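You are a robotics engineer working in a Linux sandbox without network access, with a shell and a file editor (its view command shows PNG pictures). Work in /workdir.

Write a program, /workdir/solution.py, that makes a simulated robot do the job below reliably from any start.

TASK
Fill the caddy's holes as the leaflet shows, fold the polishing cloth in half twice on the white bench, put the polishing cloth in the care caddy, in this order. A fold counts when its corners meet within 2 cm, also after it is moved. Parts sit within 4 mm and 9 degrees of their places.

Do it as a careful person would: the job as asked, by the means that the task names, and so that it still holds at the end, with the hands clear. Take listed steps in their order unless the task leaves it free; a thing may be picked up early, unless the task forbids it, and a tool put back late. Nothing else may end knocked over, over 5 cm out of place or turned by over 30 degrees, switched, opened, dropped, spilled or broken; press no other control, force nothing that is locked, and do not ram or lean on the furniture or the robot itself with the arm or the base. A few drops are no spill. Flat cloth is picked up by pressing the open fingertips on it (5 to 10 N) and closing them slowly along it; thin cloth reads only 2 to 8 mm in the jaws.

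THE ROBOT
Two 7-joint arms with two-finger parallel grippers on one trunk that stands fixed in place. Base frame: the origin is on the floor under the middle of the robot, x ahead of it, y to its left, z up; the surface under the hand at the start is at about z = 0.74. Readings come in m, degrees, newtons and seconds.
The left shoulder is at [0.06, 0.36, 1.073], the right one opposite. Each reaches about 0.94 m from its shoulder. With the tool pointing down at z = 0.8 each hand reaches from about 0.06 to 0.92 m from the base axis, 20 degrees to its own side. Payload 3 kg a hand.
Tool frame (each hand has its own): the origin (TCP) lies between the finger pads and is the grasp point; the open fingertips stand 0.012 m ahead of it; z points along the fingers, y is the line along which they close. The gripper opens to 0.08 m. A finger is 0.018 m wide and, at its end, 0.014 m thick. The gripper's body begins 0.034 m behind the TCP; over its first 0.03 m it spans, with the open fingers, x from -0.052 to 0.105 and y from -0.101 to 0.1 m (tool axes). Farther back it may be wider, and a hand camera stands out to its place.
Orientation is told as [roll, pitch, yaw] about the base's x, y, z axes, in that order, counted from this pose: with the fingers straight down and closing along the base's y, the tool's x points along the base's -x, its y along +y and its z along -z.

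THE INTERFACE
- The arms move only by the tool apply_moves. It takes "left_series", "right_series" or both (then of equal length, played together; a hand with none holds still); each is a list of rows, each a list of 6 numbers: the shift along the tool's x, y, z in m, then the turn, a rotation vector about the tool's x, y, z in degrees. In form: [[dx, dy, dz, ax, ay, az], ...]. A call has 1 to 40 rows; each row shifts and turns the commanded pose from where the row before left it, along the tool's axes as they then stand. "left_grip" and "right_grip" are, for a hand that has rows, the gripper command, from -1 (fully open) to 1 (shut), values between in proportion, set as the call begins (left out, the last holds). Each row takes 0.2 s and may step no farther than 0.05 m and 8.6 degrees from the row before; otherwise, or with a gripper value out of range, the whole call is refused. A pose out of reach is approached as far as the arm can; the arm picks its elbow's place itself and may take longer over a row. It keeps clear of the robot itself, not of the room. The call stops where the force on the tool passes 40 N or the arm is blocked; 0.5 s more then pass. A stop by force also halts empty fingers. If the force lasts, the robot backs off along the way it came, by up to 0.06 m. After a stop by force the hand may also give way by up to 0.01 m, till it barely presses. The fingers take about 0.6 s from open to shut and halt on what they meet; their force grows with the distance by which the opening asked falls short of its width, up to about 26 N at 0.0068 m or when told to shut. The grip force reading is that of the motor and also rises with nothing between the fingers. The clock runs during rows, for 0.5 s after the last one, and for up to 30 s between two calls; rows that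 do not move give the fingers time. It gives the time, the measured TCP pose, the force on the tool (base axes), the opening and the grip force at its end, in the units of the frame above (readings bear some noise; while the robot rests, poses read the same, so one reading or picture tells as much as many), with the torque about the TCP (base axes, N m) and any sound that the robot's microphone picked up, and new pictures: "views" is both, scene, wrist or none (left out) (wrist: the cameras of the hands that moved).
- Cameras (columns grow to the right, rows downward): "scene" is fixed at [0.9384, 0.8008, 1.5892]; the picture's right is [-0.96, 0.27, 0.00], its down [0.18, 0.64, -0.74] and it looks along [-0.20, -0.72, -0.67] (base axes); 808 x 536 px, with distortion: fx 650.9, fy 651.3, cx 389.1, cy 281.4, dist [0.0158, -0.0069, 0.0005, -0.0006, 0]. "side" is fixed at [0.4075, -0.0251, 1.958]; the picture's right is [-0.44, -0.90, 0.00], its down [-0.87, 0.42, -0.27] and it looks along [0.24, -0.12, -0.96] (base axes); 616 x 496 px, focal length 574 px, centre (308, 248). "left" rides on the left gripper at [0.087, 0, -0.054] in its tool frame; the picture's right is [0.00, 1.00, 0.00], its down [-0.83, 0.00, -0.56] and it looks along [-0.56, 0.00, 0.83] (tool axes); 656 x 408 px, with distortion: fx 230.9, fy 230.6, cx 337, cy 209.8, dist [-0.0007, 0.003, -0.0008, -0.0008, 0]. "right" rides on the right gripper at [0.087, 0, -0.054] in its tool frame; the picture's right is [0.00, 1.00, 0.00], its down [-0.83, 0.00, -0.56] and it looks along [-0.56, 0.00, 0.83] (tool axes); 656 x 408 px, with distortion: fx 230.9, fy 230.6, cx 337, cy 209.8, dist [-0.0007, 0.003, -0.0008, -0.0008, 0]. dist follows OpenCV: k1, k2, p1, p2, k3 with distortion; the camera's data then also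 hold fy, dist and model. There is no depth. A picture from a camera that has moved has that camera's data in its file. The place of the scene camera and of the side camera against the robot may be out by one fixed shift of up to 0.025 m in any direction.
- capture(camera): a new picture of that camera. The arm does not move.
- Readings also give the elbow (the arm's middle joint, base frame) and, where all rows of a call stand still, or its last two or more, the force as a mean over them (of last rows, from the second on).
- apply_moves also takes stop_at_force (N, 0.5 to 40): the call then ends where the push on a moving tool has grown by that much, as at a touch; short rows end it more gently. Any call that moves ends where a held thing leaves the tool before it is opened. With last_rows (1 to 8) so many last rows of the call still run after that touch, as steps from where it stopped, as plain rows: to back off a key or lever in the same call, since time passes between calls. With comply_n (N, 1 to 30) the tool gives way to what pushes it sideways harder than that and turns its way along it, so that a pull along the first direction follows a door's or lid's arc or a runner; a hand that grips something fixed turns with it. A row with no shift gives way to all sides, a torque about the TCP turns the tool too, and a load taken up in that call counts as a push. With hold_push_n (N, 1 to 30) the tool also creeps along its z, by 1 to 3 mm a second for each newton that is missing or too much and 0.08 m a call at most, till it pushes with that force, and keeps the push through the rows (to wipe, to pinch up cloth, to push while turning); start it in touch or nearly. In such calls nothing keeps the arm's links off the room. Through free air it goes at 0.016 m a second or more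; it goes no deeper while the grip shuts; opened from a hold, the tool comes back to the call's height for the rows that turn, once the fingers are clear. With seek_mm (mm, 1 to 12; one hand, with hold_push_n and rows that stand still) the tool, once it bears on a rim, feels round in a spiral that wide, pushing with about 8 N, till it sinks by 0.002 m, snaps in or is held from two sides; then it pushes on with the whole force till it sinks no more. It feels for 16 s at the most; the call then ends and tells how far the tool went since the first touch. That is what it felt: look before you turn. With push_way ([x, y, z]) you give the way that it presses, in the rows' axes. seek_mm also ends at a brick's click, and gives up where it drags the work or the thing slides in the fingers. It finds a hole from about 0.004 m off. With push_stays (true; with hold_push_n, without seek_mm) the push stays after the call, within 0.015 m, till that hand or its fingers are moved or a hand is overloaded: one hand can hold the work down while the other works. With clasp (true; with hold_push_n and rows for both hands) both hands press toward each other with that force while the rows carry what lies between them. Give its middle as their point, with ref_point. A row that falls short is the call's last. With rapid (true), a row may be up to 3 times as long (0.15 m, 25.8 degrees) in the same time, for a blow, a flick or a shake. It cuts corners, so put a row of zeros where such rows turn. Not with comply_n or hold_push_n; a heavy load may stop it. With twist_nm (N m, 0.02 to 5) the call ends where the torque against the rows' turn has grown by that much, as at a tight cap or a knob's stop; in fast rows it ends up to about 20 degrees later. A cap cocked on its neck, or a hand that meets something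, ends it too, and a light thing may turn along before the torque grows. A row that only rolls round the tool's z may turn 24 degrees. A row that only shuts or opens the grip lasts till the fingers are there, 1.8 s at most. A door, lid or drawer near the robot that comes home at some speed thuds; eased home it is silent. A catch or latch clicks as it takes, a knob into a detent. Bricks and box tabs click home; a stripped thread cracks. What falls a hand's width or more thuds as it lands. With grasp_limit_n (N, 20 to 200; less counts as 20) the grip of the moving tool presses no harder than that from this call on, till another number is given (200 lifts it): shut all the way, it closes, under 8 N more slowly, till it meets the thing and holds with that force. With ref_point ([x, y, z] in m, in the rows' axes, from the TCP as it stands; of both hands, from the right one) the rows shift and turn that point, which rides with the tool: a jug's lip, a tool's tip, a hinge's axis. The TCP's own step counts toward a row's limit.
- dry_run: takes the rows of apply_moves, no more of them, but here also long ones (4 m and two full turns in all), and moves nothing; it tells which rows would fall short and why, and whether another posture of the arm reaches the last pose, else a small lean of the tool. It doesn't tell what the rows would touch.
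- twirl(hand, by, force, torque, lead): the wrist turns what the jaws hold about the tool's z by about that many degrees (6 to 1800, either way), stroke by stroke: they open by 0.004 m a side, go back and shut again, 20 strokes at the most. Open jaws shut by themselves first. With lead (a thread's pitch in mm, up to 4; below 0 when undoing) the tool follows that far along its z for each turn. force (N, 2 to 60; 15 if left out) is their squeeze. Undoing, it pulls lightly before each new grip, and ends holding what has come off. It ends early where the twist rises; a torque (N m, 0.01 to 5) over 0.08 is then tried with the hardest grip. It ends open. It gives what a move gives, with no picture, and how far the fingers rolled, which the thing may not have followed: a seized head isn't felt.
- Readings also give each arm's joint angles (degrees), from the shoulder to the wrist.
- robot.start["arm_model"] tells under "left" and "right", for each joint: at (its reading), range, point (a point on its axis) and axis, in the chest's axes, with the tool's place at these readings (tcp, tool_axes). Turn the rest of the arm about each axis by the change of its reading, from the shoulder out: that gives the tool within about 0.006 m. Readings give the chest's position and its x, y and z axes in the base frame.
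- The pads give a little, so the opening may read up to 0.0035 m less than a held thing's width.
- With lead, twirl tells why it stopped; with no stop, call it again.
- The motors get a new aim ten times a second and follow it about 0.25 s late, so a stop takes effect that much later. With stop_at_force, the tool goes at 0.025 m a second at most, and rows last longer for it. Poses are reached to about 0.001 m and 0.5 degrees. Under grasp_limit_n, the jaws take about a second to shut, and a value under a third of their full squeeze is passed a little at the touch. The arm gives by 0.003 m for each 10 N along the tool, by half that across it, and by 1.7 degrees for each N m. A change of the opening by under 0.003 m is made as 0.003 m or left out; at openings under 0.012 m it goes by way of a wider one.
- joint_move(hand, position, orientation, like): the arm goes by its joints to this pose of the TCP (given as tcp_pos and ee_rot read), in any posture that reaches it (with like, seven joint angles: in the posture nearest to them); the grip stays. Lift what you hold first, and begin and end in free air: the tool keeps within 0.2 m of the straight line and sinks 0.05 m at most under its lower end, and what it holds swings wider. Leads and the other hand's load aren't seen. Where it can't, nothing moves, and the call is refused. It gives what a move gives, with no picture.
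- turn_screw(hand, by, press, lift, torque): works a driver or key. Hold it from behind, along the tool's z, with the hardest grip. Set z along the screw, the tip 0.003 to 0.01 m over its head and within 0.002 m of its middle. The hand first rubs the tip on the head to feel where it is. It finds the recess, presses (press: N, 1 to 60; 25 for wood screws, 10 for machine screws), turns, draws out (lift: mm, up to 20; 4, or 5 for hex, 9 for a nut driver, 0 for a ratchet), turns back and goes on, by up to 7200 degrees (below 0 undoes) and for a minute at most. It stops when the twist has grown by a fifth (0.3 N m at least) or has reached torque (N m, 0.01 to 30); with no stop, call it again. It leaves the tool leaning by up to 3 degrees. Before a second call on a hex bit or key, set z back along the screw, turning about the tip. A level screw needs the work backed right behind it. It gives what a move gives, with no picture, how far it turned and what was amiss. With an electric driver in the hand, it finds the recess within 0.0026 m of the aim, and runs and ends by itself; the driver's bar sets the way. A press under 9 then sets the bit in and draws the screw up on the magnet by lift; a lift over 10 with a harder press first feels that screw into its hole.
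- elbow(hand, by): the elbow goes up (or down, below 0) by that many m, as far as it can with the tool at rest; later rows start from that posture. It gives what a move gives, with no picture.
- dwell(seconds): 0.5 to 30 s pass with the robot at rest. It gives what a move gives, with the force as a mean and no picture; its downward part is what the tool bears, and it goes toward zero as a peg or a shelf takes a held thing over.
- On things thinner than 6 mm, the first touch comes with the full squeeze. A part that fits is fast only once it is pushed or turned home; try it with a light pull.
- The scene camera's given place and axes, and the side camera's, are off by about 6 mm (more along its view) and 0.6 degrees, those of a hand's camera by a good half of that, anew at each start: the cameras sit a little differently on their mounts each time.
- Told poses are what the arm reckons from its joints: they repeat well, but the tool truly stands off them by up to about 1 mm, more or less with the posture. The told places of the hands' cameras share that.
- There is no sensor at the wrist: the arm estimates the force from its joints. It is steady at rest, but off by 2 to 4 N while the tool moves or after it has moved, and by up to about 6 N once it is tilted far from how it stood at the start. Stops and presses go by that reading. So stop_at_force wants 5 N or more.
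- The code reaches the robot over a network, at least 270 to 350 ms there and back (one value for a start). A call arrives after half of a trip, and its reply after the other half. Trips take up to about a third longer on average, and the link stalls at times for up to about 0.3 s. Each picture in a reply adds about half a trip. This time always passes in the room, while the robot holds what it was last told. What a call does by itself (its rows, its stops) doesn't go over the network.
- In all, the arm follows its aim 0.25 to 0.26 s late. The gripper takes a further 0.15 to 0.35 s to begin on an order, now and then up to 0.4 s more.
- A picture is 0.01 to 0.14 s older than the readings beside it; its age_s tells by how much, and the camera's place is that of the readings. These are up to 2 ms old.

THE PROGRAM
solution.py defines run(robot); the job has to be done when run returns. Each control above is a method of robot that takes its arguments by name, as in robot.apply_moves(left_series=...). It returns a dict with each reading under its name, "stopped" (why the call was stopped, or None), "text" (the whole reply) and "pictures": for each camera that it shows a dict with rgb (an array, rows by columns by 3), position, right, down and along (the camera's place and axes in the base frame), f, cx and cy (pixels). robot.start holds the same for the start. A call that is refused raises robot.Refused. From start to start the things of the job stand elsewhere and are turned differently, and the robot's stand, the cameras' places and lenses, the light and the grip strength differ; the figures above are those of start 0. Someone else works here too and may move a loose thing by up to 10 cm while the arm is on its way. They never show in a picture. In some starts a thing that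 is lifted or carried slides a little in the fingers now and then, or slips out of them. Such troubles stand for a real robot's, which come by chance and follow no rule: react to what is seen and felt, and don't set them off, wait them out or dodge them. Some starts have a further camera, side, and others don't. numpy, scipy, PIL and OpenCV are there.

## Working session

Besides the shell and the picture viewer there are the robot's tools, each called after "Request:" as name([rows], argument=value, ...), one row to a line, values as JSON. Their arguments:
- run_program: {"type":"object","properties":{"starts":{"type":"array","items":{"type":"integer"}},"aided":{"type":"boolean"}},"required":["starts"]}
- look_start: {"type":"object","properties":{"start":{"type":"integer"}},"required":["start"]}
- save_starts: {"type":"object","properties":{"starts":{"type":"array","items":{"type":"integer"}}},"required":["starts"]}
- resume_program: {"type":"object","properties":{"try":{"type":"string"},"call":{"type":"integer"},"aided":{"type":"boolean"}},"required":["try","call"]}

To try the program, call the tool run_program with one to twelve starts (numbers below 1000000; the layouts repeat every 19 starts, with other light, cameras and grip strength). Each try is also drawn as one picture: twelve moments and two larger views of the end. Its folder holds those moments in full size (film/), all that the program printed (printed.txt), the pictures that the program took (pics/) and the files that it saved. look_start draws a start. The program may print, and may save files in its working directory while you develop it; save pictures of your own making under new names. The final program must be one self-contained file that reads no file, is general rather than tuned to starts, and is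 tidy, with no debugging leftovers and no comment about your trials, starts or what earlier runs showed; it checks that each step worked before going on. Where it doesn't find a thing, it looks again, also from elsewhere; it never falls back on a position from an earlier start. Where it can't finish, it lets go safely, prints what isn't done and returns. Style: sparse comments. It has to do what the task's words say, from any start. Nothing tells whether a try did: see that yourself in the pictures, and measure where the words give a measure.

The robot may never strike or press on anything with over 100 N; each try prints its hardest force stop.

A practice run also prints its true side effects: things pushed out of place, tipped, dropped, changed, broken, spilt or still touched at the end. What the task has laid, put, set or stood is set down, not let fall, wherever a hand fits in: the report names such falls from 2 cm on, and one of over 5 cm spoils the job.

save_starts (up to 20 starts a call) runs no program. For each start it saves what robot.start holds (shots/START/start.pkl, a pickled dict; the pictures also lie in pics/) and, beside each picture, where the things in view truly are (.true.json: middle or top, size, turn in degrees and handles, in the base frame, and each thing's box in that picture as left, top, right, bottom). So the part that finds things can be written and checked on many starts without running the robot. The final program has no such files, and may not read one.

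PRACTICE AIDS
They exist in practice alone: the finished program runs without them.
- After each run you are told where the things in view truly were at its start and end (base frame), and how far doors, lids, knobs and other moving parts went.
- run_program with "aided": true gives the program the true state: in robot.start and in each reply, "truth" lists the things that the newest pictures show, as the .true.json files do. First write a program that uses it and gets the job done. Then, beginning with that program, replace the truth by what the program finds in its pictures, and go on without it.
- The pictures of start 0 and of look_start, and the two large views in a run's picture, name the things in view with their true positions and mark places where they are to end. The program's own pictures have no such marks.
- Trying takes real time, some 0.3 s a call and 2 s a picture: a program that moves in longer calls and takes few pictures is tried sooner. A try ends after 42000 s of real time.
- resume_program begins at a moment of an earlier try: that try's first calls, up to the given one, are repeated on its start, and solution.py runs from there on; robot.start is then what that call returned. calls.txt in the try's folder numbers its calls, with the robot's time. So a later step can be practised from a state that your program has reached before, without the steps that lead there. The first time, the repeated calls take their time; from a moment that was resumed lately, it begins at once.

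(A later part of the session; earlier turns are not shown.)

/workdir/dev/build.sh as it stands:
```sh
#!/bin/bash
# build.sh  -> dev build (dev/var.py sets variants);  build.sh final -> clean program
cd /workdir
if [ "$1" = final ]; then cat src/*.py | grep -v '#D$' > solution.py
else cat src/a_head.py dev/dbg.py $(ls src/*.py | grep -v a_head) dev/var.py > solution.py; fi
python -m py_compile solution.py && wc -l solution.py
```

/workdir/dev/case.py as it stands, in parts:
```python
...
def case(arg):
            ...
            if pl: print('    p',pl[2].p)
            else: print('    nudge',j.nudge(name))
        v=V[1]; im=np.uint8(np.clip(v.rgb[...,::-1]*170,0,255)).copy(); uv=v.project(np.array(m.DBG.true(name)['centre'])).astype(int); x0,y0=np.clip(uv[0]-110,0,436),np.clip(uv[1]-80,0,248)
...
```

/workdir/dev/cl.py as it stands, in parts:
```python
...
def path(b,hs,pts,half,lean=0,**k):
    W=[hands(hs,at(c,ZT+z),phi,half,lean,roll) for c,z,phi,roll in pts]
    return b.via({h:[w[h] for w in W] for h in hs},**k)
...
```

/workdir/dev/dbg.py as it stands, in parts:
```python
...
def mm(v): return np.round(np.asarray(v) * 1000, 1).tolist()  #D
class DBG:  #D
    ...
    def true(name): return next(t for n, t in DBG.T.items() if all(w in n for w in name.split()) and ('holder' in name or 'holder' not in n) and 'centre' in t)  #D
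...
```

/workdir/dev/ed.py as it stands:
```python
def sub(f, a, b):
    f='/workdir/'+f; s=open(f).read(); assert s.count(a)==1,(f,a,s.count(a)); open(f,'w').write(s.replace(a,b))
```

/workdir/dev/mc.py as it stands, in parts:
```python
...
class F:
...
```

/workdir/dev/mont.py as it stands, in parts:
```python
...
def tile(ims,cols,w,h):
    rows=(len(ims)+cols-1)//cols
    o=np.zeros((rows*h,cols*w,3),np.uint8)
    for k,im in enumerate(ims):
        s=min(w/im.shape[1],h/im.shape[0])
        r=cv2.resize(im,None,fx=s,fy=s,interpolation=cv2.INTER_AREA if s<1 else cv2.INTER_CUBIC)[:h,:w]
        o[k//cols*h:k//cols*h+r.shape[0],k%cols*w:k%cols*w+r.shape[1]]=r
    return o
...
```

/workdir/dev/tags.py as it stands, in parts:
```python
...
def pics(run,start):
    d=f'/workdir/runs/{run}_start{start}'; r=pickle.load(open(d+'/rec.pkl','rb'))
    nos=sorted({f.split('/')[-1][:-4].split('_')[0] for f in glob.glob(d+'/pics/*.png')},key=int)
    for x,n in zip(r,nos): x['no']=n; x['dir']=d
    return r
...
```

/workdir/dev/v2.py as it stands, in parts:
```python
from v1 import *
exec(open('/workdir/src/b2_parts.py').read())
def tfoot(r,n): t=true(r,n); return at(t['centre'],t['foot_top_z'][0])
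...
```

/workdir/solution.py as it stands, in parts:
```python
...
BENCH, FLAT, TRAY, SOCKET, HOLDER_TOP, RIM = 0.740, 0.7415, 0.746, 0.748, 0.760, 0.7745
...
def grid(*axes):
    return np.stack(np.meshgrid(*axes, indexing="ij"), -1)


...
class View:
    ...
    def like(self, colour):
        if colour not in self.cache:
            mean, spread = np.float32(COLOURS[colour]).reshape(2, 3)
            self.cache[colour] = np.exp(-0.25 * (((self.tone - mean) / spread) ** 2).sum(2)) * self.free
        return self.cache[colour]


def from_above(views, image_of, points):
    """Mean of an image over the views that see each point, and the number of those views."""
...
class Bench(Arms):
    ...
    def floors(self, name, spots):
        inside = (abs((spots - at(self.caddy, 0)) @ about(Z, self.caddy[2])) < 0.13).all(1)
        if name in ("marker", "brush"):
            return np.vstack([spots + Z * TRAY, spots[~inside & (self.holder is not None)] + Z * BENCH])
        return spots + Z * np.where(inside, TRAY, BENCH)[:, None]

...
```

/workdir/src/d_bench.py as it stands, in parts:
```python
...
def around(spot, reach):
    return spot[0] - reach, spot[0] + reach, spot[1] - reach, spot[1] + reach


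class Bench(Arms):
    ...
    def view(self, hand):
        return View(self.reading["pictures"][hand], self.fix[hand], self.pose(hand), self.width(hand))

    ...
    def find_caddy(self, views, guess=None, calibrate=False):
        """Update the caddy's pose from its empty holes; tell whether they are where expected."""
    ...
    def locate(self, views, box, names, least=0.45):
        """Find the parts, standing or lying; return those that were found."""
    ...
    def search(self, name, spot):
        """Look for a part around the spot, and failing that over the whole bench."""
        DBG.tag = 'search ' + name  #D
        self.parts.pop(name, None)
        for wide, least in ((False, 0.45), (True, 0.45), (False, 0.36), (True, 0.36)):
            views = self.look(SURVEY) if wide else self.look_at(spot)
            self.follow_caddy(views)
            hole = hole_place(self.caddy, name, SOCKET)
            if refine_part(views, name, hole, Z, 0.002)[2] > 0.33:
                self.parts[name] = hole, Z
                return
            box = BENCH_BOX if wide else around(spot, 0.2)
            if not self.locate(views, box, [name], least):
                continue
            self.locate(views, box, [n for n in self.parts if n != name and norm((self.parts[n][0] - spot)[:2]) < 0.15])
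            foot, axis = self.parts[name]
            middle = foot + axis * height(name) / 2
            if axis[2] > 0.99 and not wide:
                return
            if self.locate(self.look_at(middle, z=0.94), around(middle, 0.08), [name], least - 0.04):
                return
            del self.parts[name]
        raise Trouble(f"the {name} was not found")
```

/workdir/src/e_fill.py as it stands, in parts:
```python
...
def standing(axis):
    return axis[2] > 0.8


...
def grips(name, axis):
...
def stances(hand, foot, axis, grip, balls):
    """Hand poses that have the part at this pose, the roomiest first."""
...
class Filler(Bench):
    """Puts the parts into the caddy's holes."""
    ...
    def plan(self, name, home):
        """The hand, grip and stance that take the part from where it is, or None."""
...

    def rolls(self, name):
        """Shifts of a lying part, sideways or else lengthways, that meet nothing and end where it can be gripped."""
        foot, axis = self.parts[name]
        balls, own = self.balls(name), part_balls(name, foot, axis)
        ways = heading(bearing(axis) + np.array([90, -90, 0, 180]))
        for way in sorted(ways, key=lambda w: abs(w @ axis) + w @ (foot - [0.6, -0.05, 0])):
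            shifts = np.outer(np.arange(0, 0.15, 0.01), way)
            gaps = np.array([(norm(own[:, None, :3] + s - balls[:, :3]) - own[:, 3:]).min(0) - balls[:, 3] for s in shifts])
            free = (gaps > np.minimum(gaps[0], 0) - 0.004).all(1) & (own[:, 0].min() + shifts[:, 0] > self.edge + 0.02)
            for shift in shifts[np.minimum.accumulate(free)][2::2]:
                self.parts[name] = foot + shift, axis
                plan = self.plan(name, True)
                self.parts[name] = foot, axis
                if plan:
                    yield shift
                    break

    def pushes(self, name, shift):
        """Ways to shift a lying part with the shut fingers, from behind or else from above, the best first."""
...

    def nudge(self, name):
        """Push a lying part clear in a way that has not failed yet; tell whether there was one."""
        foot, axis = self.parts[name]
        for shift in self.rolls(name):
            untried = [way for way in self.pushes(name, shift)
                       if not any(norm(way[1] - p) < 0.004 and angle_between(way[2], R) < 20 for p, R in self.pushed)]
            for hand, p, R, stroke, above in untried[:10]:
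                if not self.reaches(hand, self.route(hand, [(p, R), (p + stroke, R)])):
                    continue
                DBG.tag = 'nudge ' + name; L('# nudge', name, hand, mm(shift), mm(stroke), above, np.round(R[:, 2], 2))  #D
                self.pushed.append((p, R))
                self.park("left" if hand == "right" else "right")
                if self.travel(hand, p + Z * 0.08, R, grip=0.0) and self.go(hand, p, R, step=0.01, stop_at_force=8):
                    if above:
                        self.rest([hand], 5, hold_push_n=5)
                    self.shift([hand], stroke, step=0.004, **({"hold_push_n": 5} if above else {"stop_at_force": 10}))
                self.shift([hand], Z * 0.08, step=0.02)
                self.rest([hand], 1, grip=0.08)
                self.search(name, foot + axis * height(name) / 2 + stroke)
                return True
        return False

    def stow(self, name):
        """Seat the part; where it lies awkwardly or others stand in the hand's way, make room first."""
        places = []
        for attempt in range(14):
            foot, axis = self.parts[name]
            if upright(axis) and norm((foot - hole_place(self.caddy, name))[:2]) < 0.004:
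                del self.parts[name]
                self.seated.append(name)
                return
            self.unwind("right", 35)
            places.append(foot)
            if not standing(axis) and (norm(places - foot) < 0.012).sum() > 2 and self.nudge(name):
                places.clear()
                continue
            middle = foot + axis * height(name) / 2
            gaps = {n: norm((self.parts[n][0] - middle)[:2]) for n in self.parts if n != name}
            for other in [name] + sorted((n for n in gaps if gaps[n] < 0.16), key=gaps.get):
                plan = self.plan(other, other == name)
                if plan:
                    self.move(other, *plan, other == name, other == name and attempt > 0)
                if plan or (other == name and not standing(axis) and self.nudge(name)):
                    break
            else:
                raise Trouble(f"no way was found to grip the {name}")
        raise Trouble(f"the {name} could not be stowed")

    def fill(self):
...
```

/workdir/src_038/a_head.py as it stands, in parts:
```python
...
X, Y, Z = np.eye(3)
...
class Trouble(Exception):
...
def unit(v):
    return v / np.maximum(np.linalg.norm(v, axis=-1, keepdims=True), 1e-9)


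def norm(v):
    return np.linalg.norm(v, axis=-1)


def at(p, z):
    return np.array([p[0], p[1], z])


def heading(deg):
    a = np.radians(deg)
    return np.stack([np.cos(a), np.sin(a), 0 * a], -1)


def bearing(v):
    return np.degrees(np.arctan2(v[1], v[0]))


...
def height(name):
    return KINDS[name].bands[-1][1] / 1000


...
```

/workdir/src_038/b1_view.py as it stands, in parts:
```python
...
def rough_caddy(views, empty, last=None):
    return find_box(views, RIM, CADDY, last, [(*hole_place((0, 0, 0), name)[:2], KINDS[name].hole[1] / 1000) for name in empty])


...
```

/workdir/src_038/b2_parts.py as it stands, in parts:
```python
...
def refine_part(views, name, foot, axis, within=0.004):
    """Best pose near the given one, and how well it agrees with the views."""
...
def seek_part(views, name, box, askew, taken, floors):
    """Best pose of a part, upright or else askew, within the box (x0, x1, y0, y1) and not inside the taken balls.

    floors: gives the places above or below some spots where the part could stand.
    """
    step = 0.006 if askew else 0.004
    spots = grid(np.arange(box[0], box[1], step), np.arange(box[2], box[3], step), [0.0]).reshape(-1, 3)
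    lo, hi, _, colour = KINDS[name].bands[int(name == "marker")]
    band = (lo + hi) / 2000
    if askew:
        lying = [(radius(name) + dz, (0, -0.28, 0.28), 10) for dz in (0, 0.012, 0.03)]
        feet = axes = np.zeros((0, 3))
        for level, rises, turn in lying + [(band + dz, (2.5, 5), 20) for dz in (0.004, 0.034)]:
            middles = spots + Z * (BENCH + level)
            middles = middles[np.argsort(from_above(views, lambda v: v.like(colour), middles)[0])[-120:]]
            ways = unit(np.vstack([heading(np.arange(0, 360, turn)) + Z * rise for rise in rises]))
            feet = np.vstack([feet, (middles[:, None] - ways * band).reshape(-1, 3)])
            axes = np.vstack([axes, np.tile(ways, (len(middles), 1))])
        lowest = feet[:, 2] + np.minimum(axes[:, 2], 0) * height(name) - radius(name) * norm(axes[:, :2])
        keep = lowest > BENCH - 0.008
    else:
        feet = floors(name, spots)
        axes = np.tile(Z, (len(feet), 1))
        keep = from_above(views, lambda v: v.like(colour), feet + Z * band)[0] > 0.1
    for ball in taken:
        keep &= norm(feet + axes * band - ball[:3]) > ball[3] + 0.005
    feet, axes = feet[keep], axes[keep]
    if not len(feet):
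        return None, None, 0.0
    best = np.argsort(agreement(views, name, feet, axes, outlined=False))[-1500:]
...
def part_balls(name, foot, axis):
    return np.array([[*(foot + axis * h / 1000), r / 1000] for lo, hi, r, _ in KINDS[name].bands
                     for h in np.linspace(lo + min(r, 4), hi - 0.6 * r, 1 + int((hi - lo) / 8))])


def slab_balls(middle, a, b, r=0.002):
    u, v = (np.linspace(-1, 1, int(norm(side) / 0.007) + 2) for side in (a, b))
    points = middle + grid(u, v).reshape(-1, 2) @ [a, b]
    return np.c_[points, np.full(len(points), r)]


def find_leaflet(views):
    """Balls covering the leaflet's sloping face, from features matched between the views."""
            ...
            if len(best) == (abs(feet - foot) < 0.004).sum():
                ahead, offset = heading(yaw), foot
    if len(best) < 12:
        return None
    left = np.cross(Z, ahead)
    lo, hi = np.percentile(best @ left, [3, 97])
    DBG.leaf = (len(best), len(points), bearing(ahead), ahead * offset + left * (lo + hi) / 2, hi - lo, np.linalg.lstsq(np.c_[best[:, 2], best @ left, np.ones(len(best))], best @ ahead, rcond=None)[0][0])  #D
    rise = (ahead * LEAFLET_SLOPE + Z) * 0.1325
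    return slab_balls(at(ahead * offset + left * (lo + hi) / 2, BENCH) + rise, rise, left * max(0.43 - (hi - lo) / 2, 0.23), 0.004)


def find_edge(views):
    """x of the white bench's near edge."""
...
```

View /workdir/v/case.png

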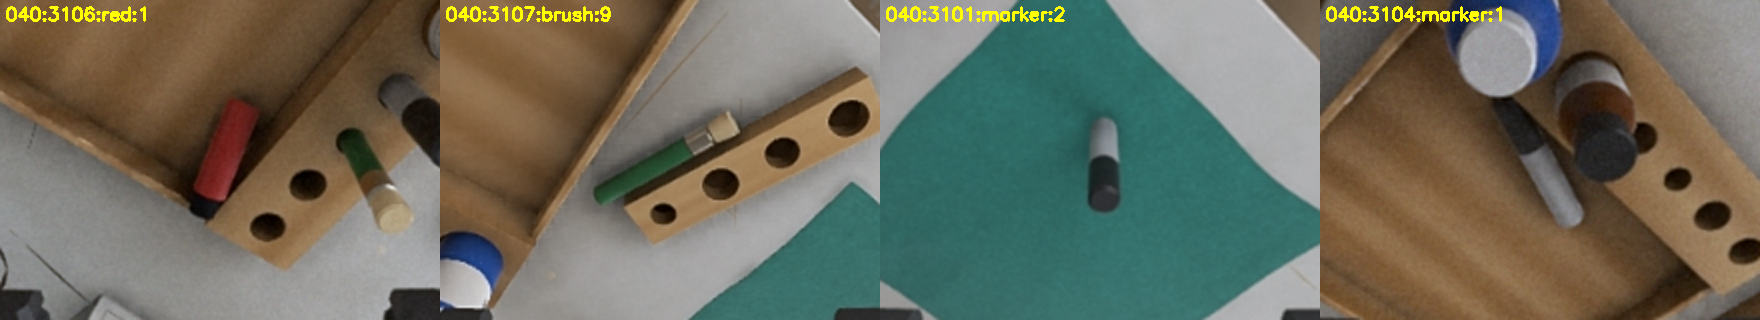

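```bash
cd /workdir; cat > dev/why.py <<'EOF'
import sys; sys.path.insert(0,'/workdir/dev')
from case import *
for arg in sys.argv[1:]:
    j,name,V=case(arg); m.L=lambda *a:None
    foot,axis=j.parts[name]; print('foot',foot,'axis',axis,'edge',j.edge)
    balls, own = j.balls(name), m.part_balls(name, foot, axis)
    for way in m.heading(m.bearing(axis) + np.array([90, -90, 0, 180])):
        shifts = np.outer(np.arange(0, 0.15, 0.01), way)
        gaps = np.array([(m.norm(own[:, None, :3] + s - balls[:, :3]) - own[:, 3:]).min(0) - balls[:, 3] for s in shifts])
        free = (gaps > np.minimum(gaps[0], 0) - 0.004).all(1) & (own[:, 0].min() + shifts[:, 0] > j.edge + 0.02)
        print(way.round(2), np.minimum.accumulate(free).sum(), 'pushes', [(len(P), sum(p[4] for p in P)) for P in [j.pushes(name, way*d) for d in (0.02,0.04)]])
    print('rolls',[m.mm(s) for s in j.rolls(name)])
EOF
python dev/why.py 040:3106:red:1 040:3107:brush:9 | cut -c1-200; grep -n "carry brush\|down brush\|hover brush" runs/040_start3107/log.txt | tail -7 | cut -c1-220
```

```text
040:3106:red:1 32 [0.687, -0.313, 0.767] 71 local [ 0.055 -0.091] holder [0.543, -0.117, 0.75] [  0.543  -0.117 -16.   ]
    #   up red crayon ([7.5, 2.4, 15.0], 71) 1.0 0.3
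    #   askew red crayon ([-0.1, 0.1, -0.1], 71) 0.31 0.72
    # locate red crayon ([-0.1, 0.1, -0.1], 71) 0.31 0.72
foot [ 0.6542 -0.3227  0.7557] axis [0.9102 0.2735 0.3111] edge 0.41113926926621547
[-0.29  0.96  0.  ] 1 pushes [(59, 27), (27, 27)]
[ 0.29 -0.96 -0.  ] 1 pushes [(17, 17), (17, 17)]
[0.96 0.29 0.  ] 1 pushes [(9, 6), (7, 7)]
[-0.96 -0.29  0.  ] 15 pushes [(42, 38), (27, 23)]
rolls []
040:3107:brush:9 70 [0.499, -0.165, 0.747] 90 local [-0.013  0.17 ] holder [0.464, -0.124, 0.75] [  0.464  -0.124 -18.   ]
    #   up brush ([-3.2, 0.0, 44.2], 90) 1.0 0.26
    #   askew brush ([-0.8, 0.5, -0.1], 90) 0.0 0.76
    # locate brush ([-0.8, 0.5, -0.1], 90) 0.0 0.76
foot [ 0.547  -0.1801  0.7469] axis [-0.9526  0.3043  0.    ] edge 0.35990344496818916
[-0.3  -0.95  0.  ] 2 pushes [(46, 46), (46, 46)]
[0.3  0.95 0.  ] 1 pushes [(24, 24), (24, 24)]
[-0.95  0.3   0.  ] 8 pushes [(30, 30), (24, 24)]
[ 0.95 -0.3   0.  ] 5 pushes [(6, 6), (6, 6)]
rolls []
173:  carry brush r [0.5577, -0.3204, 0.965] [-4.2, 23.7, 78.8] F [2.1, -0.6, 0.3] w 0.0 388.0 J [49, 4, -38, 132, -27, 53, -51]  
233:  hover brush r [0.4967, -0.3006, 0.8955] [0.1, 14.8, 90.4] F [0.5, -0.8, 0.4] w 0.0289 548.4 J [10, 2, 1, 146, -24, 38, -60]  
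234:# hover brush ([-1.1, 0.9, -0.9], 90) 0.0 0.65
235:  down brush r [0.4979, -0.3017, 0.7616] [0.0, 14.9, 90.5] F [1.2, -0.3, 0.6] w 0.0289 554.9 J [9, 24, -2, 141, -41, 22, -44]  
236:  down brush r [0.4979, -0.3019, 0.7612] [0.1, 14.9, 90.4] F [0.8, -0.6, -0.1] w 0.0127 556.4 J [9, 24, -2, 141, -41, 22, -44]  
237:  carry brush r [0.4975, -0.3021, 0.7962] [0.1, 14.8, 90.4] F [2.2, -0.5, -0.9] w 0.0127 557.8 J [7, 18, 1, 144, -37, 26, -48]  
238:  carry brush r [0.4957, -0.1962, 0.825] [0.2, 15.3, 131.0] F [1.9, -1.1, -0.4] w 0.0 561.1 J [11, 15, 8, 143, -46, 23, -69] !! stopped in row 10 (right hand): the held thing left the tool; the commanded pose is now 
```

```bash
cd /workdir; cat > dev/why2.py <<'EOF'
import sys; sys.path.insert(0,'/workdir/dev')
from case import *
j,name,V=case(sys.argv[1]); m.L=lambda *a:print(*a)
foot,axis=j.parts[name]; way=-m.unit(m.at(axis,0))
for flat in (0,1):
  for d in (0.02,0.04,0.06,0.1):
    ax=m.unit(m.at(axis,0)) if flat else axis
    j.parts[name]=(foot+way*d,ax); B=j.balls(name)
    print(flat,d,{h:[(g.lean,g.roll) for g in m.grips(name,ax) if m.stances(h,*j.parts[name],g,B)][:8] for h in m.HANDS}, bool(j.plan(name,True)))
EOF
python dev/why2.py 040:3106:red:1 | cut -c1-260
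```

```text
040:3106:red:1 32 [0.687, -0.313, 0.767] 71 local [ 0.055 -0.091] holder [0.543, -0.117, 0.75] [  0.543  -0.117 -16.   ]
    #   up red crayon ([7.5, 2.4, 15.0], 71) 1.0 0.3
    #   askew red crayon ([-0.1, 0.1, -0.1], 71) 0.31 0.72
    # locate red crayon ([-0.1, 0.1, -0.1], 71) 0.31 0.72
0 0.02 {'left': [], 'right': []} False
0 0.04 {'left': [], 'right': []} False
0 0.06 {'left': [], 'right': []} False
0 0.1 {'left': [], 'right': []} False
1 0.02 {'left': [], 'right': []} False
1 0.04 {'left': [], 'right': []} False
1 0.06 {'left': [], 'right': []} False
1 0.1 {'left': [], 'right': []} False
```

```bash
cd /workdir; PYTHONPATH=dev python - <<'EOF'
from ed import sub
sub('src/e_fill.py','''    def rolls(self, name):
        """Shifts of a lying part, sideways or else lengthways, that meet nothing and end where it can be gripped."""
''','''    def rolls(self, name, anywhere):
        """Shifts of a lying part, sideways or else lengthways, that meet nothing and end where it can be gripped.

        anywhere: long shifts instead, from where another may do.
        """
''')
sub('src/e_fill.py','''            for shift in shifts[np.minimum.accumulate(free)][2::2]:
                self.parts[name] = foot + shift, axis
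                plan = self.plan(name, True)
''','''            for shift in shifts[np.minimum.accumulate(free)][2::2]:
                self.parts[name] = foot + shift, axis
                plan = norm(shift) > 0.035 if anywhere else self.plan(name, True)
''')
sub('src/e_fill.py','def nudge(self, name):','def nudge(self, name, anywhere=False):')
sub('src/e_fill.py','for shift in self.rolls(name):','for shift in self.rolls(name, anywhere):')
sub('src/e_fill.py','''            else:
                raise Trouble(f"no way was found to grip the {name}")
''','''            else:
                if standing(axis) or not self.nudge(name, True):
                    raise Trouble(f"no way was found to grip the {name}")
''')
sub('src/d_bench.py','''            if refine_part(views, name, hole, Z, 0.002)[2] > 0.33:
''','''            close = [view for view in views if norm((view.given - hole)[:2]) < 0.25]
            if len(close) > 1 and refine_part(close, name, hole, Z, 0.002)[2] > 0.33:
''')
EOF
dev/build.sh; sed -i 's/j.rolls(name)/j.rolls(name,True)/' dev/why.py; sed -i "s/else: print('    nudge',j.nudge(name))/else: print('    nudge',j.nudge(name) or j.nudge(name,True))/" dev/case.py;  python dev/case.py 040:3106:red:1 040:3107:brush:9 | cut -c1-200
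cat > dev/wide.py <<'EOF'
import sys; sys.path.insert(0,'/workdir/dev')
from case import *
run,s,name=sys.argv[1:4]; r=pics(run,s); j=m.Filler(F(int(s))); m.L=lambda *a:None
V=[view(j,x) for x in r[:6]]; j.find_caddy(V,m.rough_caddy(V,m.KINDS),True); j.leaflet=m.find_leaflet(V); j.edge=m.find_edge(V); j.holder=np.zeros(3)
j.seated=[n for n in m.KINDS if n!=name]
I=[i for i,x in enumerate(r) if x['tag']=='search '+name and abs(x['right_tcp_pos'][2]-1.04)<.02 and 'right' in x['pics']]
print(I); I=I[:5]; m.DBG.T=r[I[-1]]['truth']; V=[view(j,r[i]) for i in I]; m.L=print; t=time.time()
j.locate(V,m.BENCH_BOX,[name]); print(time.time()-t, m.DBG.true(name)['centre'])
t=m.DBG.true(name); c=np.array(t['centre']); print(max((m.refine_part(V,name,c-m.heading(a)*m.height(name)/2,m.heading(a))[2],a) for a in range(0,360,20)))
from mont import tile; cv2.imwrite('/workdir/v/case.png',tile([np.uint8(np.clip(v.rgb[...,::-1]*170,0,255)) for v in V],3,656,408))
EOF
python dev/wide.py 040 3101 marker
```

```text
1627 solution.py
040:3106:red:1 32 [0.687, -0.313, 0.767] 71 local [ 0.055 -0.091] holder [0.543, -0.117, 0.75] [  0.543  -0.117 -16.   ]
    #   up red crayon ([7.5, 2.4, 15.0], 71) 1.0 0.3
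    #   askew red crayon ([-0.1, 0.1, -0.1], 71) 0.31 0.72
    # locate red crayon ([-0.1, 0.1, -0.1], 71) 0.31 0.72
    # nudge red crayon right [-38.3, -11.5, 0.0] [-49.8, -15.0, 0.0] False [-0.07  0.25 -0.97]
    nudge True
040:3107:brush:9 70 [0.499, -0.165, 0.747] 90 local [-0.013  0.17 ] holder [0.464, -0.124, 0.75] [  0.464  -0.124 -18.   ]
    #   up brush ([-3.2, 0.0, 44.2], 90) 1.0 0.26
    #   askew brush ([-0.8, 0.5, -0.1], 90) 0.0 0.76
    # locate brush ([-0.8, 0.5, -0.1], 90) 0.0 0.76
    # nudge brush right [38.1, -12.2, 0.0] [38.1, -12.2, 0.0] True [-0.22 -0.67 -0.71]
    nudge True
[61, 62, 63, 64, 65, 69, 70, 71, 72, 73]
#   up marker ([-102.5, -55.1, 44.0], 90) 1.0 0.39
#   askew marker ([258.3, -594.6, 0.8], 90) 0.0 0.47
# locate marker ([-102.5, -55.1, 44.0], 90) 1.0 0.39
5.1477460861206055 [0.578, 0.089, 0.75]
(np.float64(0.646873930014992), 120)
```

View /workdir/v/case.png

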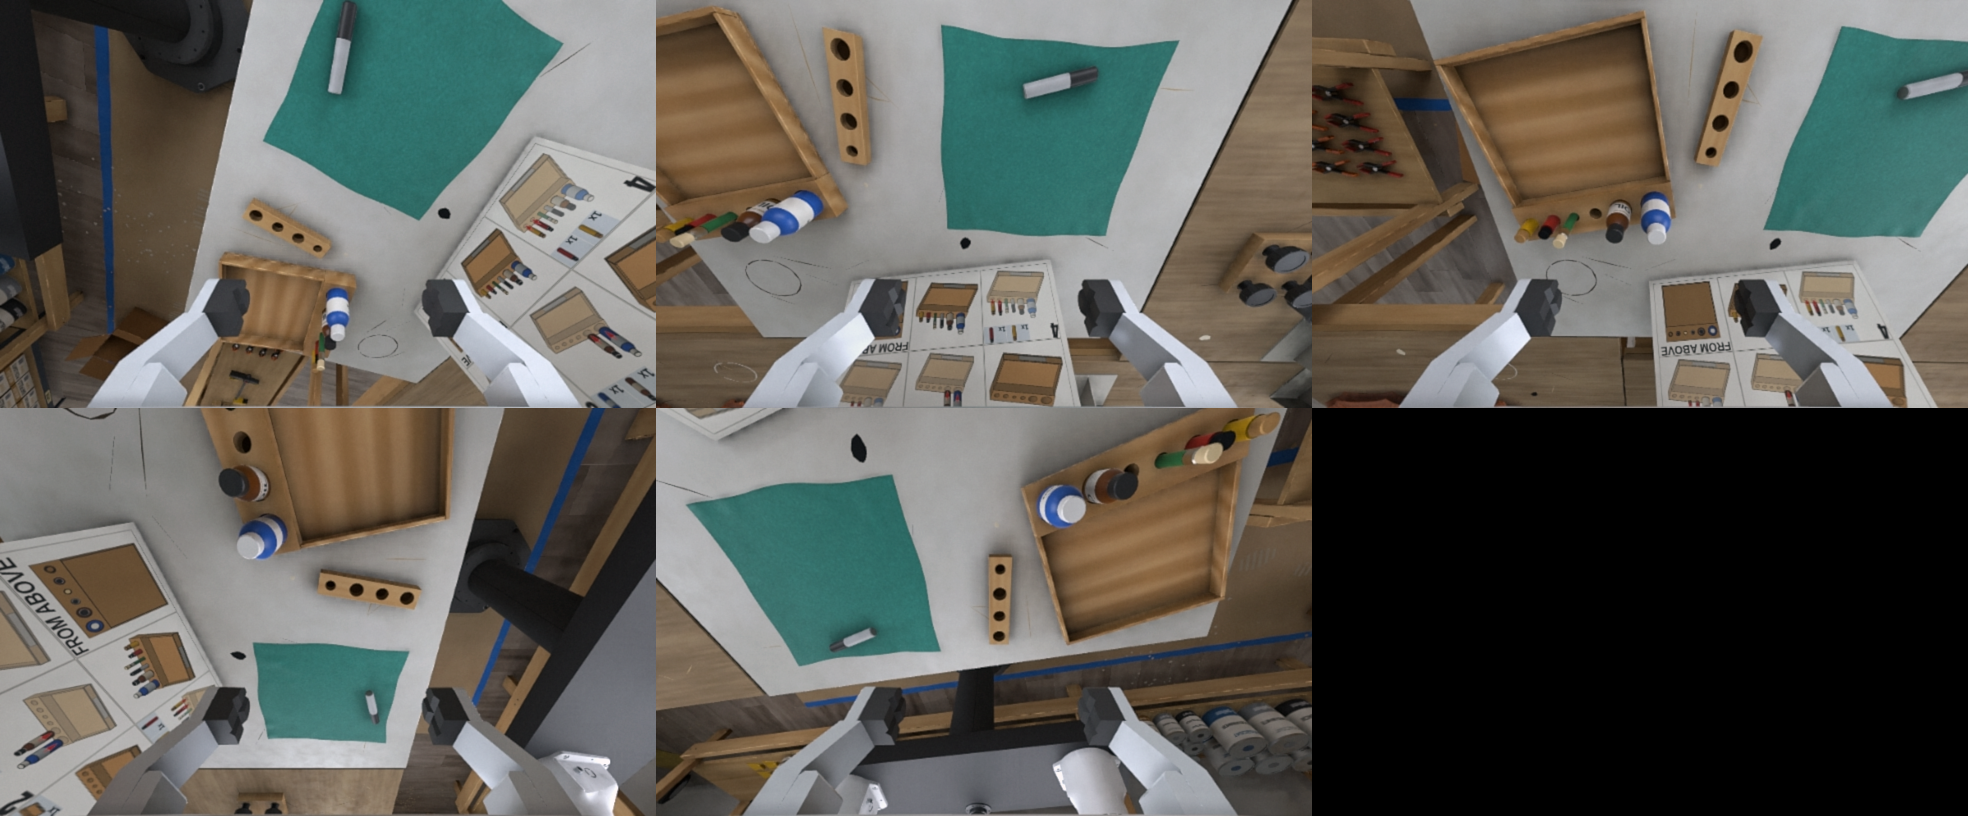

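```bash
cd /workdir; cp solution.py /tmp/sol_old.py; PYTHONPATH=dev python - <<'EOF'
from ed import sub
sub('src/b2_parts.py','''    spots = grid(np.arange(box[0], box[1], step), np.arange(box[2], box[3], step), [0.0]).reshape(-1, 3)
''','''    spots = grid(np.arange(box[0], box[1], step), np.arange(box[2], box[3], step), [0.0])[:, :, 0]
''')
sub('src/b2_parts.py','''            middles = middles[np.argsort(from_above(views, lambda v: v.like(colour), middles)[0])[-120:]]
''','''            match, count = from_above(views, lambda v: v.like(colour), middles)
            blobs = (match - ndimage.uniform_filter(match, 13)) * np.sqrt(count)
            middles = middles.reshape(-1, 3)[np.argsort(blobs, None)[-120:]]
''')
sub('src/b2_parts.py','feet = floors(name, spots)','feet = floors(name, spots.reshape(-1, 3))')
EOF
dev/build.sh; python dev/wide.py 040 3101 marker; cat dev/mc.py | head -20; cat dev/tags.py | head -20; ls runs | sed 's/_.*//' | uniq -c | tail -12
```

```text
1629 solution.py
[61, 62, 63, 64, 65, 69, 70, 71, 72, 73]
#   up marker ([-102.5, -55.1, 44.0], 90) 1.0 0.39
#   askew marker ([-0.5, 0.9, 0.7], 90) -0.23 0.65
# locate marker ([-0.5, 0.9, 0.7], 90) -0.23 0.65
5.5611419677734375 [0.578, 0.089, 0.75]
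(np.float64(0.646873930014992), 120)
# lying-part planner on random poses: python dev/mc.py N
import sys,pickle,os,numpy as np,importlib.util,collections
sys.path.insert(0,'/workdir/dev')
from lay import truth
sp=importlib.util.spec_from_file_location('s','/workdir/solution.py'); m=importlib.util.module_from_spec(sp); sp.loader.exec_module(m); m.L=lambda *a:m.__dict__.update(last=a)
class F:
    class Refused(Exception): pass
    def __init__(s,n): s.start=pickle.load(open(f'/workdir/shots/{n%19}/start.pkl','rb'))
    def dry_run(s,**k): return {'text':'every row is in reach'}
def job(n,name):
    T=truth(n%19); j=m.Filler(F(n)); f=lambda k:next(t for q,t in T.items() if all(w in q for w in k.split()) and 'centre' in t and ('holder' in k)==('holder' in q))
    j.edge=T['white benchT']['top'][0]-.35; c=T['care caddy']; j.caddy=np.r_[c['centre'][:2],c['yaw']+90]; h=T['marker holder']; j.holder=np.r_[h['centre'][:2],h['yaw']+90]
    N=list(m.KINDS); j.seated=N[:N.index(name)]; j.parts={k:(np.array(f(k)['centre'])-m.Z*m.height(k)/2,m.Z) for k in N[N.index(name):]}; j.cloth=np.array(T['polishing cloth']['centre']); return j
if __name__=='__main__':
    rng=np.random.default_rng(0); C=collections.Counter()
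    for i in range(int(sys.argv[1])):
        name=list(m.KINDS)[i%6]; n=rng.integers(19); j=job(n,name); B=j.balls(name); p0=j.parts[name][0]
        for _ in range(100):
            u=rng.random()**3; c=p0+(m.at(j.caddy,0)-p0)*u+rng.normal(size=3)*.05; ax=m.heading(rng.uniform(0,360)); loc=(c-m.at(j.caddy,0))@m.about(m.Z,j.caddy[2])
            tray=abs(loc[:2]).max()<.13; foot=m.at(c,(m.TRAY if tray else m.BENCH)+m.radius(name))-ax*m.height(name)/2; own=m.part_balls(name,foot,ax); low=B.copy(); low[(low[:,3]==.002),2]=foot[2]
# tags.py OUT cols w RUN tag:cam[:k][:crop] starts...
import sys,cv2,glob,pickle,numpy as np
sys.path.insert(0,'/workdir/dev')
from mont import tile
def pics(run,start):
    d=f'/workdir/runs/{run}_start{start}'; r=pickle.load(open(d+'/rec.pkl','rb'))
    nos=sorted({f.split('/')[-1][:-4].split('_')[0] for f in glob.glob(d+'/pics/*.png')},key=int)
    for x,n in zip(r,nos): x['no']=n; x['dir']=d
    return r
def get(run,start,tag,cam,k=-1):
    c=[x for x in pics(run,start) if x['tag']==tag and cam in x['pics']]
    if not c or k>=len(c): return None
    return c[k],cv2.imread(f"{c[k]['dir']}/pics/{c[k]['no']}_{cam}.png")
if __name__=='__main__':
    out,cols,w,run=sys.argv[1],int(sys.argv[2]),int(sys.argv[3]),sys.argv[4]; ims=[]
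    for s in sys.argv[6:]:
        for spec in sys.argv[5].split(','):
            p=spec.split(':'); g=get(run,s,p[0],p[1],int(p[2]) if len(p)>2 and p[2] else -1)
            im=g[1] if g else np.zeros((408,656,3),np.uint8)
            if len(p)>3: x0,y0,x1,y1=map(int,p[3].split('.')); im=cv2.resize(im[y0:y1,x0:x1],None,fx=2,fy=2,interpolation=cv2.INTER_CUBIC)
     12 029
     12 030
     12 031
     12 032
      1 033
      1 034
     12 035
      1 036
     12 037
      1 038
      1 039
     12 040
```

```bash
cd /workdir; cat > dev/reg.py <<'EOF'
# reg.py RUN... : old vs new seek_part(askew) on recorded searches where the part truly is not upright
import sys,glob; sys.path.insert(0,'/workdir/dev')
from case import *
sp=importlib.util.spec_from_file_location('o','/tmp/sol_old.py'); o=importlib.util.module_from_spec(sp); sp.loader.exec_module(o); m.L=o.L=lambda *a:None
bad=collections.Counter(); n=0
for run in sys.argv[1:]:
  for d in sorted(glob.glob(f'/workdir/runs/{run}_start*')):
    s=d.split('start')[-1]; r=pics(run,s)
    if not any(x['tag'].startswith('search') for x in r): continue
    j=m.Filler(F(int(s))); V=[view(j,x) for x in r[:6]]; j.find_caddy(V,m.rough_caddy(V,m.KINDS),True); j.holder=np.zeros(3); i=0; seen=set()
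    while i<len(r)-2:
        tag=r[i]['tag']; X=r[i:i+3]
        if tag.startswith('search') and all(x['tag']==tag and 'right' in x['pics'] and abs(x['right_tcp_pos'][2]-.98)<.01 for x in X):
            name=tag[7:]; m.DBG.T=X[2]['truth']; t=m.DBG.true(name); i+=3; c=np.mean([x['right_tcp_pos'] for x in X],0)
            if t['tilt']<8 or name in seen or abs(c-t['centre'])[:2].max()>.17: continue
            seen.add(name); V=[view(j,x) for x in X]; E=[]
            for mod in (o,m):
                f,a,q=mod.seek_part(V,name,m.around(c,.2),True,np.zeros((1,4)),j.floors); E.append((round(m.norm(f+a*m.height(name)/2-t['centre'])*1000,1),round(q,2)))
            n+=1; bad['old']+=E[0][0]>4; bad['new']+=E[1][0]>4
            if max(E[0][0],E[1][0])>3: print(run,s,name,t['tilt'],E,flush=True)
        else: i+=1
print(n,bad)
EOF
(timeout 570 python dev/reg.py 040 037 > v/r1.txt 2>&1 &  timeout 570 python dev/reg.py 031 032 035 > v/r2.txt 2>&1; wait); cat v/r1.txt v/r2.txt
```

```text
24 Counter({'old': np.int64(0), 'new': np.int64(0)})
4 Counter({'old': np.int64(0), 'new': np.int64(0)})
```

```bash
cd /workdir; cp -r src src_040; dev/build.sh final; grep -n "DBG\|L(\|mm(\|#D\|traceback\|pickle\|open(\|truth\|pass$" solution.py; python -m pyflakes solution.py 2>&1 | head; awk '{ if (length($0)>130) print FILENAME": "FNR": "length($0) }' solution.py; grep -c '#' solution.py; grep -n '^\s*#' solution.py; python - <<'EOF'
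import ast
src=open('/workdir/solution.py').read(); t=ast.parse(src)
names={}
for n in ast.walk(t):
    if isinstance(n,ast.Name) and isinstance(n.ctx,ast.Load): names[n.id]=names.get(n.id,0)+1
    if isinstance(n,ast.Attribute): names[n.attr]=names.get(n.attr,0)+1
for n in ast.walk(t):
    if isinstance(n,(ast.FunctionDef,ast.ClassDef)) and n.name not in names: print('unused def',n.name)
    if isinstance(n,ast.FunctionDef):
        st={x.id for x in ast.walk(n) if isinstance(x,ast.Name) and isinstance(x.ctx,ast.Store)}|{a.arg for a in n.args.args}
        ld={x.id for x in ast.walk(n) if isinstance(x,ast.Name) and isinstance(x.ctx,ast.Load)}
        if st-ld-{'_','self'}: print(n.name,'unused',st-ld-{'_','self'})
for n in t.body:
    if isinstance(n,ast.Assign):
        for x in ast.walk(n.targets[0]):
            if isinstance(x,ast.Name) and x.id not in names: print('unused const',x.id)
EOF
```

```text
1482 solution.py
41:    pass
python3.13: No module named pyflakes
solution.py: 456: 131
solution.py: 471: 134
solution.py: 485: 141
solution.py: 702: 142
solution.py: 705: 144
solution.py: 728: 134
solution.py: 953: 135
solution.py: 1015: 152
solution.py: 1200: 132
solution.py: 1218: 132
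solution.py: 1330: 147
solution.py: 1342: 131
12
20:# Low and high corners of boxes in tool axes that cover a shut finger and the rest of the hand.
25:# Lengths in mm. hole: place along the row and radius; hold: grip height and width;
26:# bands: from, to, radius and colour.
90:# Mean and spread of log(red/green), log(blue/green) and log brightness, against the bench's white.
669:# Postures as place, yaw and joint angles. With the elbow out the wrist stays bent low down near the trunk.
828:                # Stains pass for a lying part more easily, except for the oil bottle, which shows faintly against wood.
1121:            # A part rolls on under the fingertips till it comes out behind them.
1195:# Fingertip paths as advance and height in m, then the share of the scooping roll.
1202:# The least opening that tells of so many layers in the jaws.
1207:# The weave's middle line lies this far ahead of the middles of the cloth's wavy left and right edge.
1376:            # The raised loop along the fold looks longer from above than it is.
1420:            # The flap droops, so only the far end tells how long it is.
unused def run
```

```bash
cd /workdir; PYTHONPATH=dev python - <<'EOF'
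from ed import sub
sub('src/b2_parts.py','''    return slab_balls(at(ahead * offset + left * (lo + hi) / 2, BENCH) + rise, rise, left * max(0.43 - (hi - lo) / 2, 0.23), 0.004)
''','''    middle = at(ahead * offset + left * (lo + hi) / 2, BENCH) + rise
    return slab_balls(middle, rise, left * max(0.43 - (hi - lo) / 2, 0.23), 0.004)
''') if 'left * max(0.43' in open('src/b2_parts.py').read() else None
EOF
grep -n "left \* max(0.43\|def find_edge" src/*.py | cut -c1-80; for n in $(awk 'length($0)>125{print FNR}' solution.py); do sed -n ${n}p solution.py; done
```

```text
src/b2_parts.py:203:    return slab_balls(middle, rise, left * max(0.43 - (hi - 
src/b2_parts.py:206:def find_edge(views):
    return find_box(views, RIM, CADDY, last, [(*hole_place((0, 0, 0), name)[:2], KINDS[name].hole[1] / 1000) for name in empty])
    return slab_balls(at(ahead * offset + left * (lo + hi) / 2, BENCH) + rise, rise, left * max(0.43 - (hi - lo) / 2, 0.23), 0.004)
            found += [(xs[i - 4:i + 5] @ step[i - 4:i + 5, j] / step[i - 4:i + 5, j].sum(), y) for i in peaks if 4 < i < len(xs) - 12]
    border = max(cv2.findContours(green, cv2.RETR_EXTERNAL, cv2.CHAIN_APPROX_NONE)[0], key=cv2.contourArea, default=np.zeros((0, 1, 2), int))
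            balls += [slab_balls(middle + row * 0.102, row * 0.03, side * 0.128), slab_balls(middle - row * 0.132, row * 0.001, side * 0.128)]
            balls.append(slab_balls(at(self.holder, HOLDER_TOP - depth), heading(self.holder[2]) * 0.081, heading(self.holder[2] + 90) * 0.017))
            if bow and any(ease(hand, *pose) < 0.005 or (pose[0] < np.minimum(inner, [self.edge + 0.1, 1, 1])).any() for pose in way):
            seen = [(v, n, spot_hole(v, hole_place(caddy, n), KINDS[n].hole[1] / 1000, within)) for v in views for n in empty]
    for yaw in np.arange(*yaw_range(hand, foot), 10) if standing(axis) else [bearing(axis) + 180 * (grip.lean < 0) + grip.roll]:
            found.append(Stance(min(gap, 0.018) + 2 * min(gap, 0.008) + 0.3 * (min(slack, 0.05) - crowding), p, R, foot, axis))
        found = [s._replace(score=s.score - cost) for foot, axis, cost in goals for s in stances(hand, foot, axis, grip, balls)]
                        turning = len(sweep(hand, source[1:3], goal[1:3], 30)) + len(sweep(hand, self.pose(hand), source[1:3], 30)) / 2
            goals = sorted(self.destinations(hand, name, grip, home)[:12], key=lambda s: 6e-4 * len(sweep(hand, self.pose(hand), s[1:3], 30)) - s.score)
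            starts += [(middle + way * (half - lap) + Z * (r + 0.004), shift if lengthways else way * (2 * lap + 0.004), True)
LAY = [(0, 0.135), (0.02, 0.118), (0.045, 0.098), (0.07, 0.075), (0.095, 0.05), (0.118, 0.026), (0.135, 0.012), (0.145, 0.008)]
ARC = [(-0.111, 0.116), (-0.08, 0.1), (-0.058, 0.081), (-0.038, 0.06), (-0.022, 0.039), (-0.01, 0.019), (-0.003, 0.006), (0, 0)]
DRAPE = [(-0.148, 0.128), (-0.118, 0.118), (-0.088, 0.102), (-0.063, 0.082), (-0.04, 0.056), (-0.023, 0.03), (-0.011, 0.01), (0, 0)]
    return {"left": by_tips(middle + heading(yaw) * half, ori(yaw - 180)), "right": by_tips(middle - heading(yaw) * half, ori(yaw))}
            ([0, 0.08, 0.02], [0, -0.04, 0.06], 10), ([-0.02, 0.2, 0.05], [0.04, -0.06, 0.08], 50), ([-0.06, 0.28, 0.08], [0.1, -0.06, 0.1], 90))])
            return {h: by_tips(np.array([self.edge - GAP - out, spots[h], FLAT + z]) + R[:, 1] * np.sign(R[0, 1]) * opening / 2, R)
        if not (self.together(way[:1] * 3, step=0.025, turn=5, views="wrist") and unmoved(self.view("right"), border, 0.015)):
```

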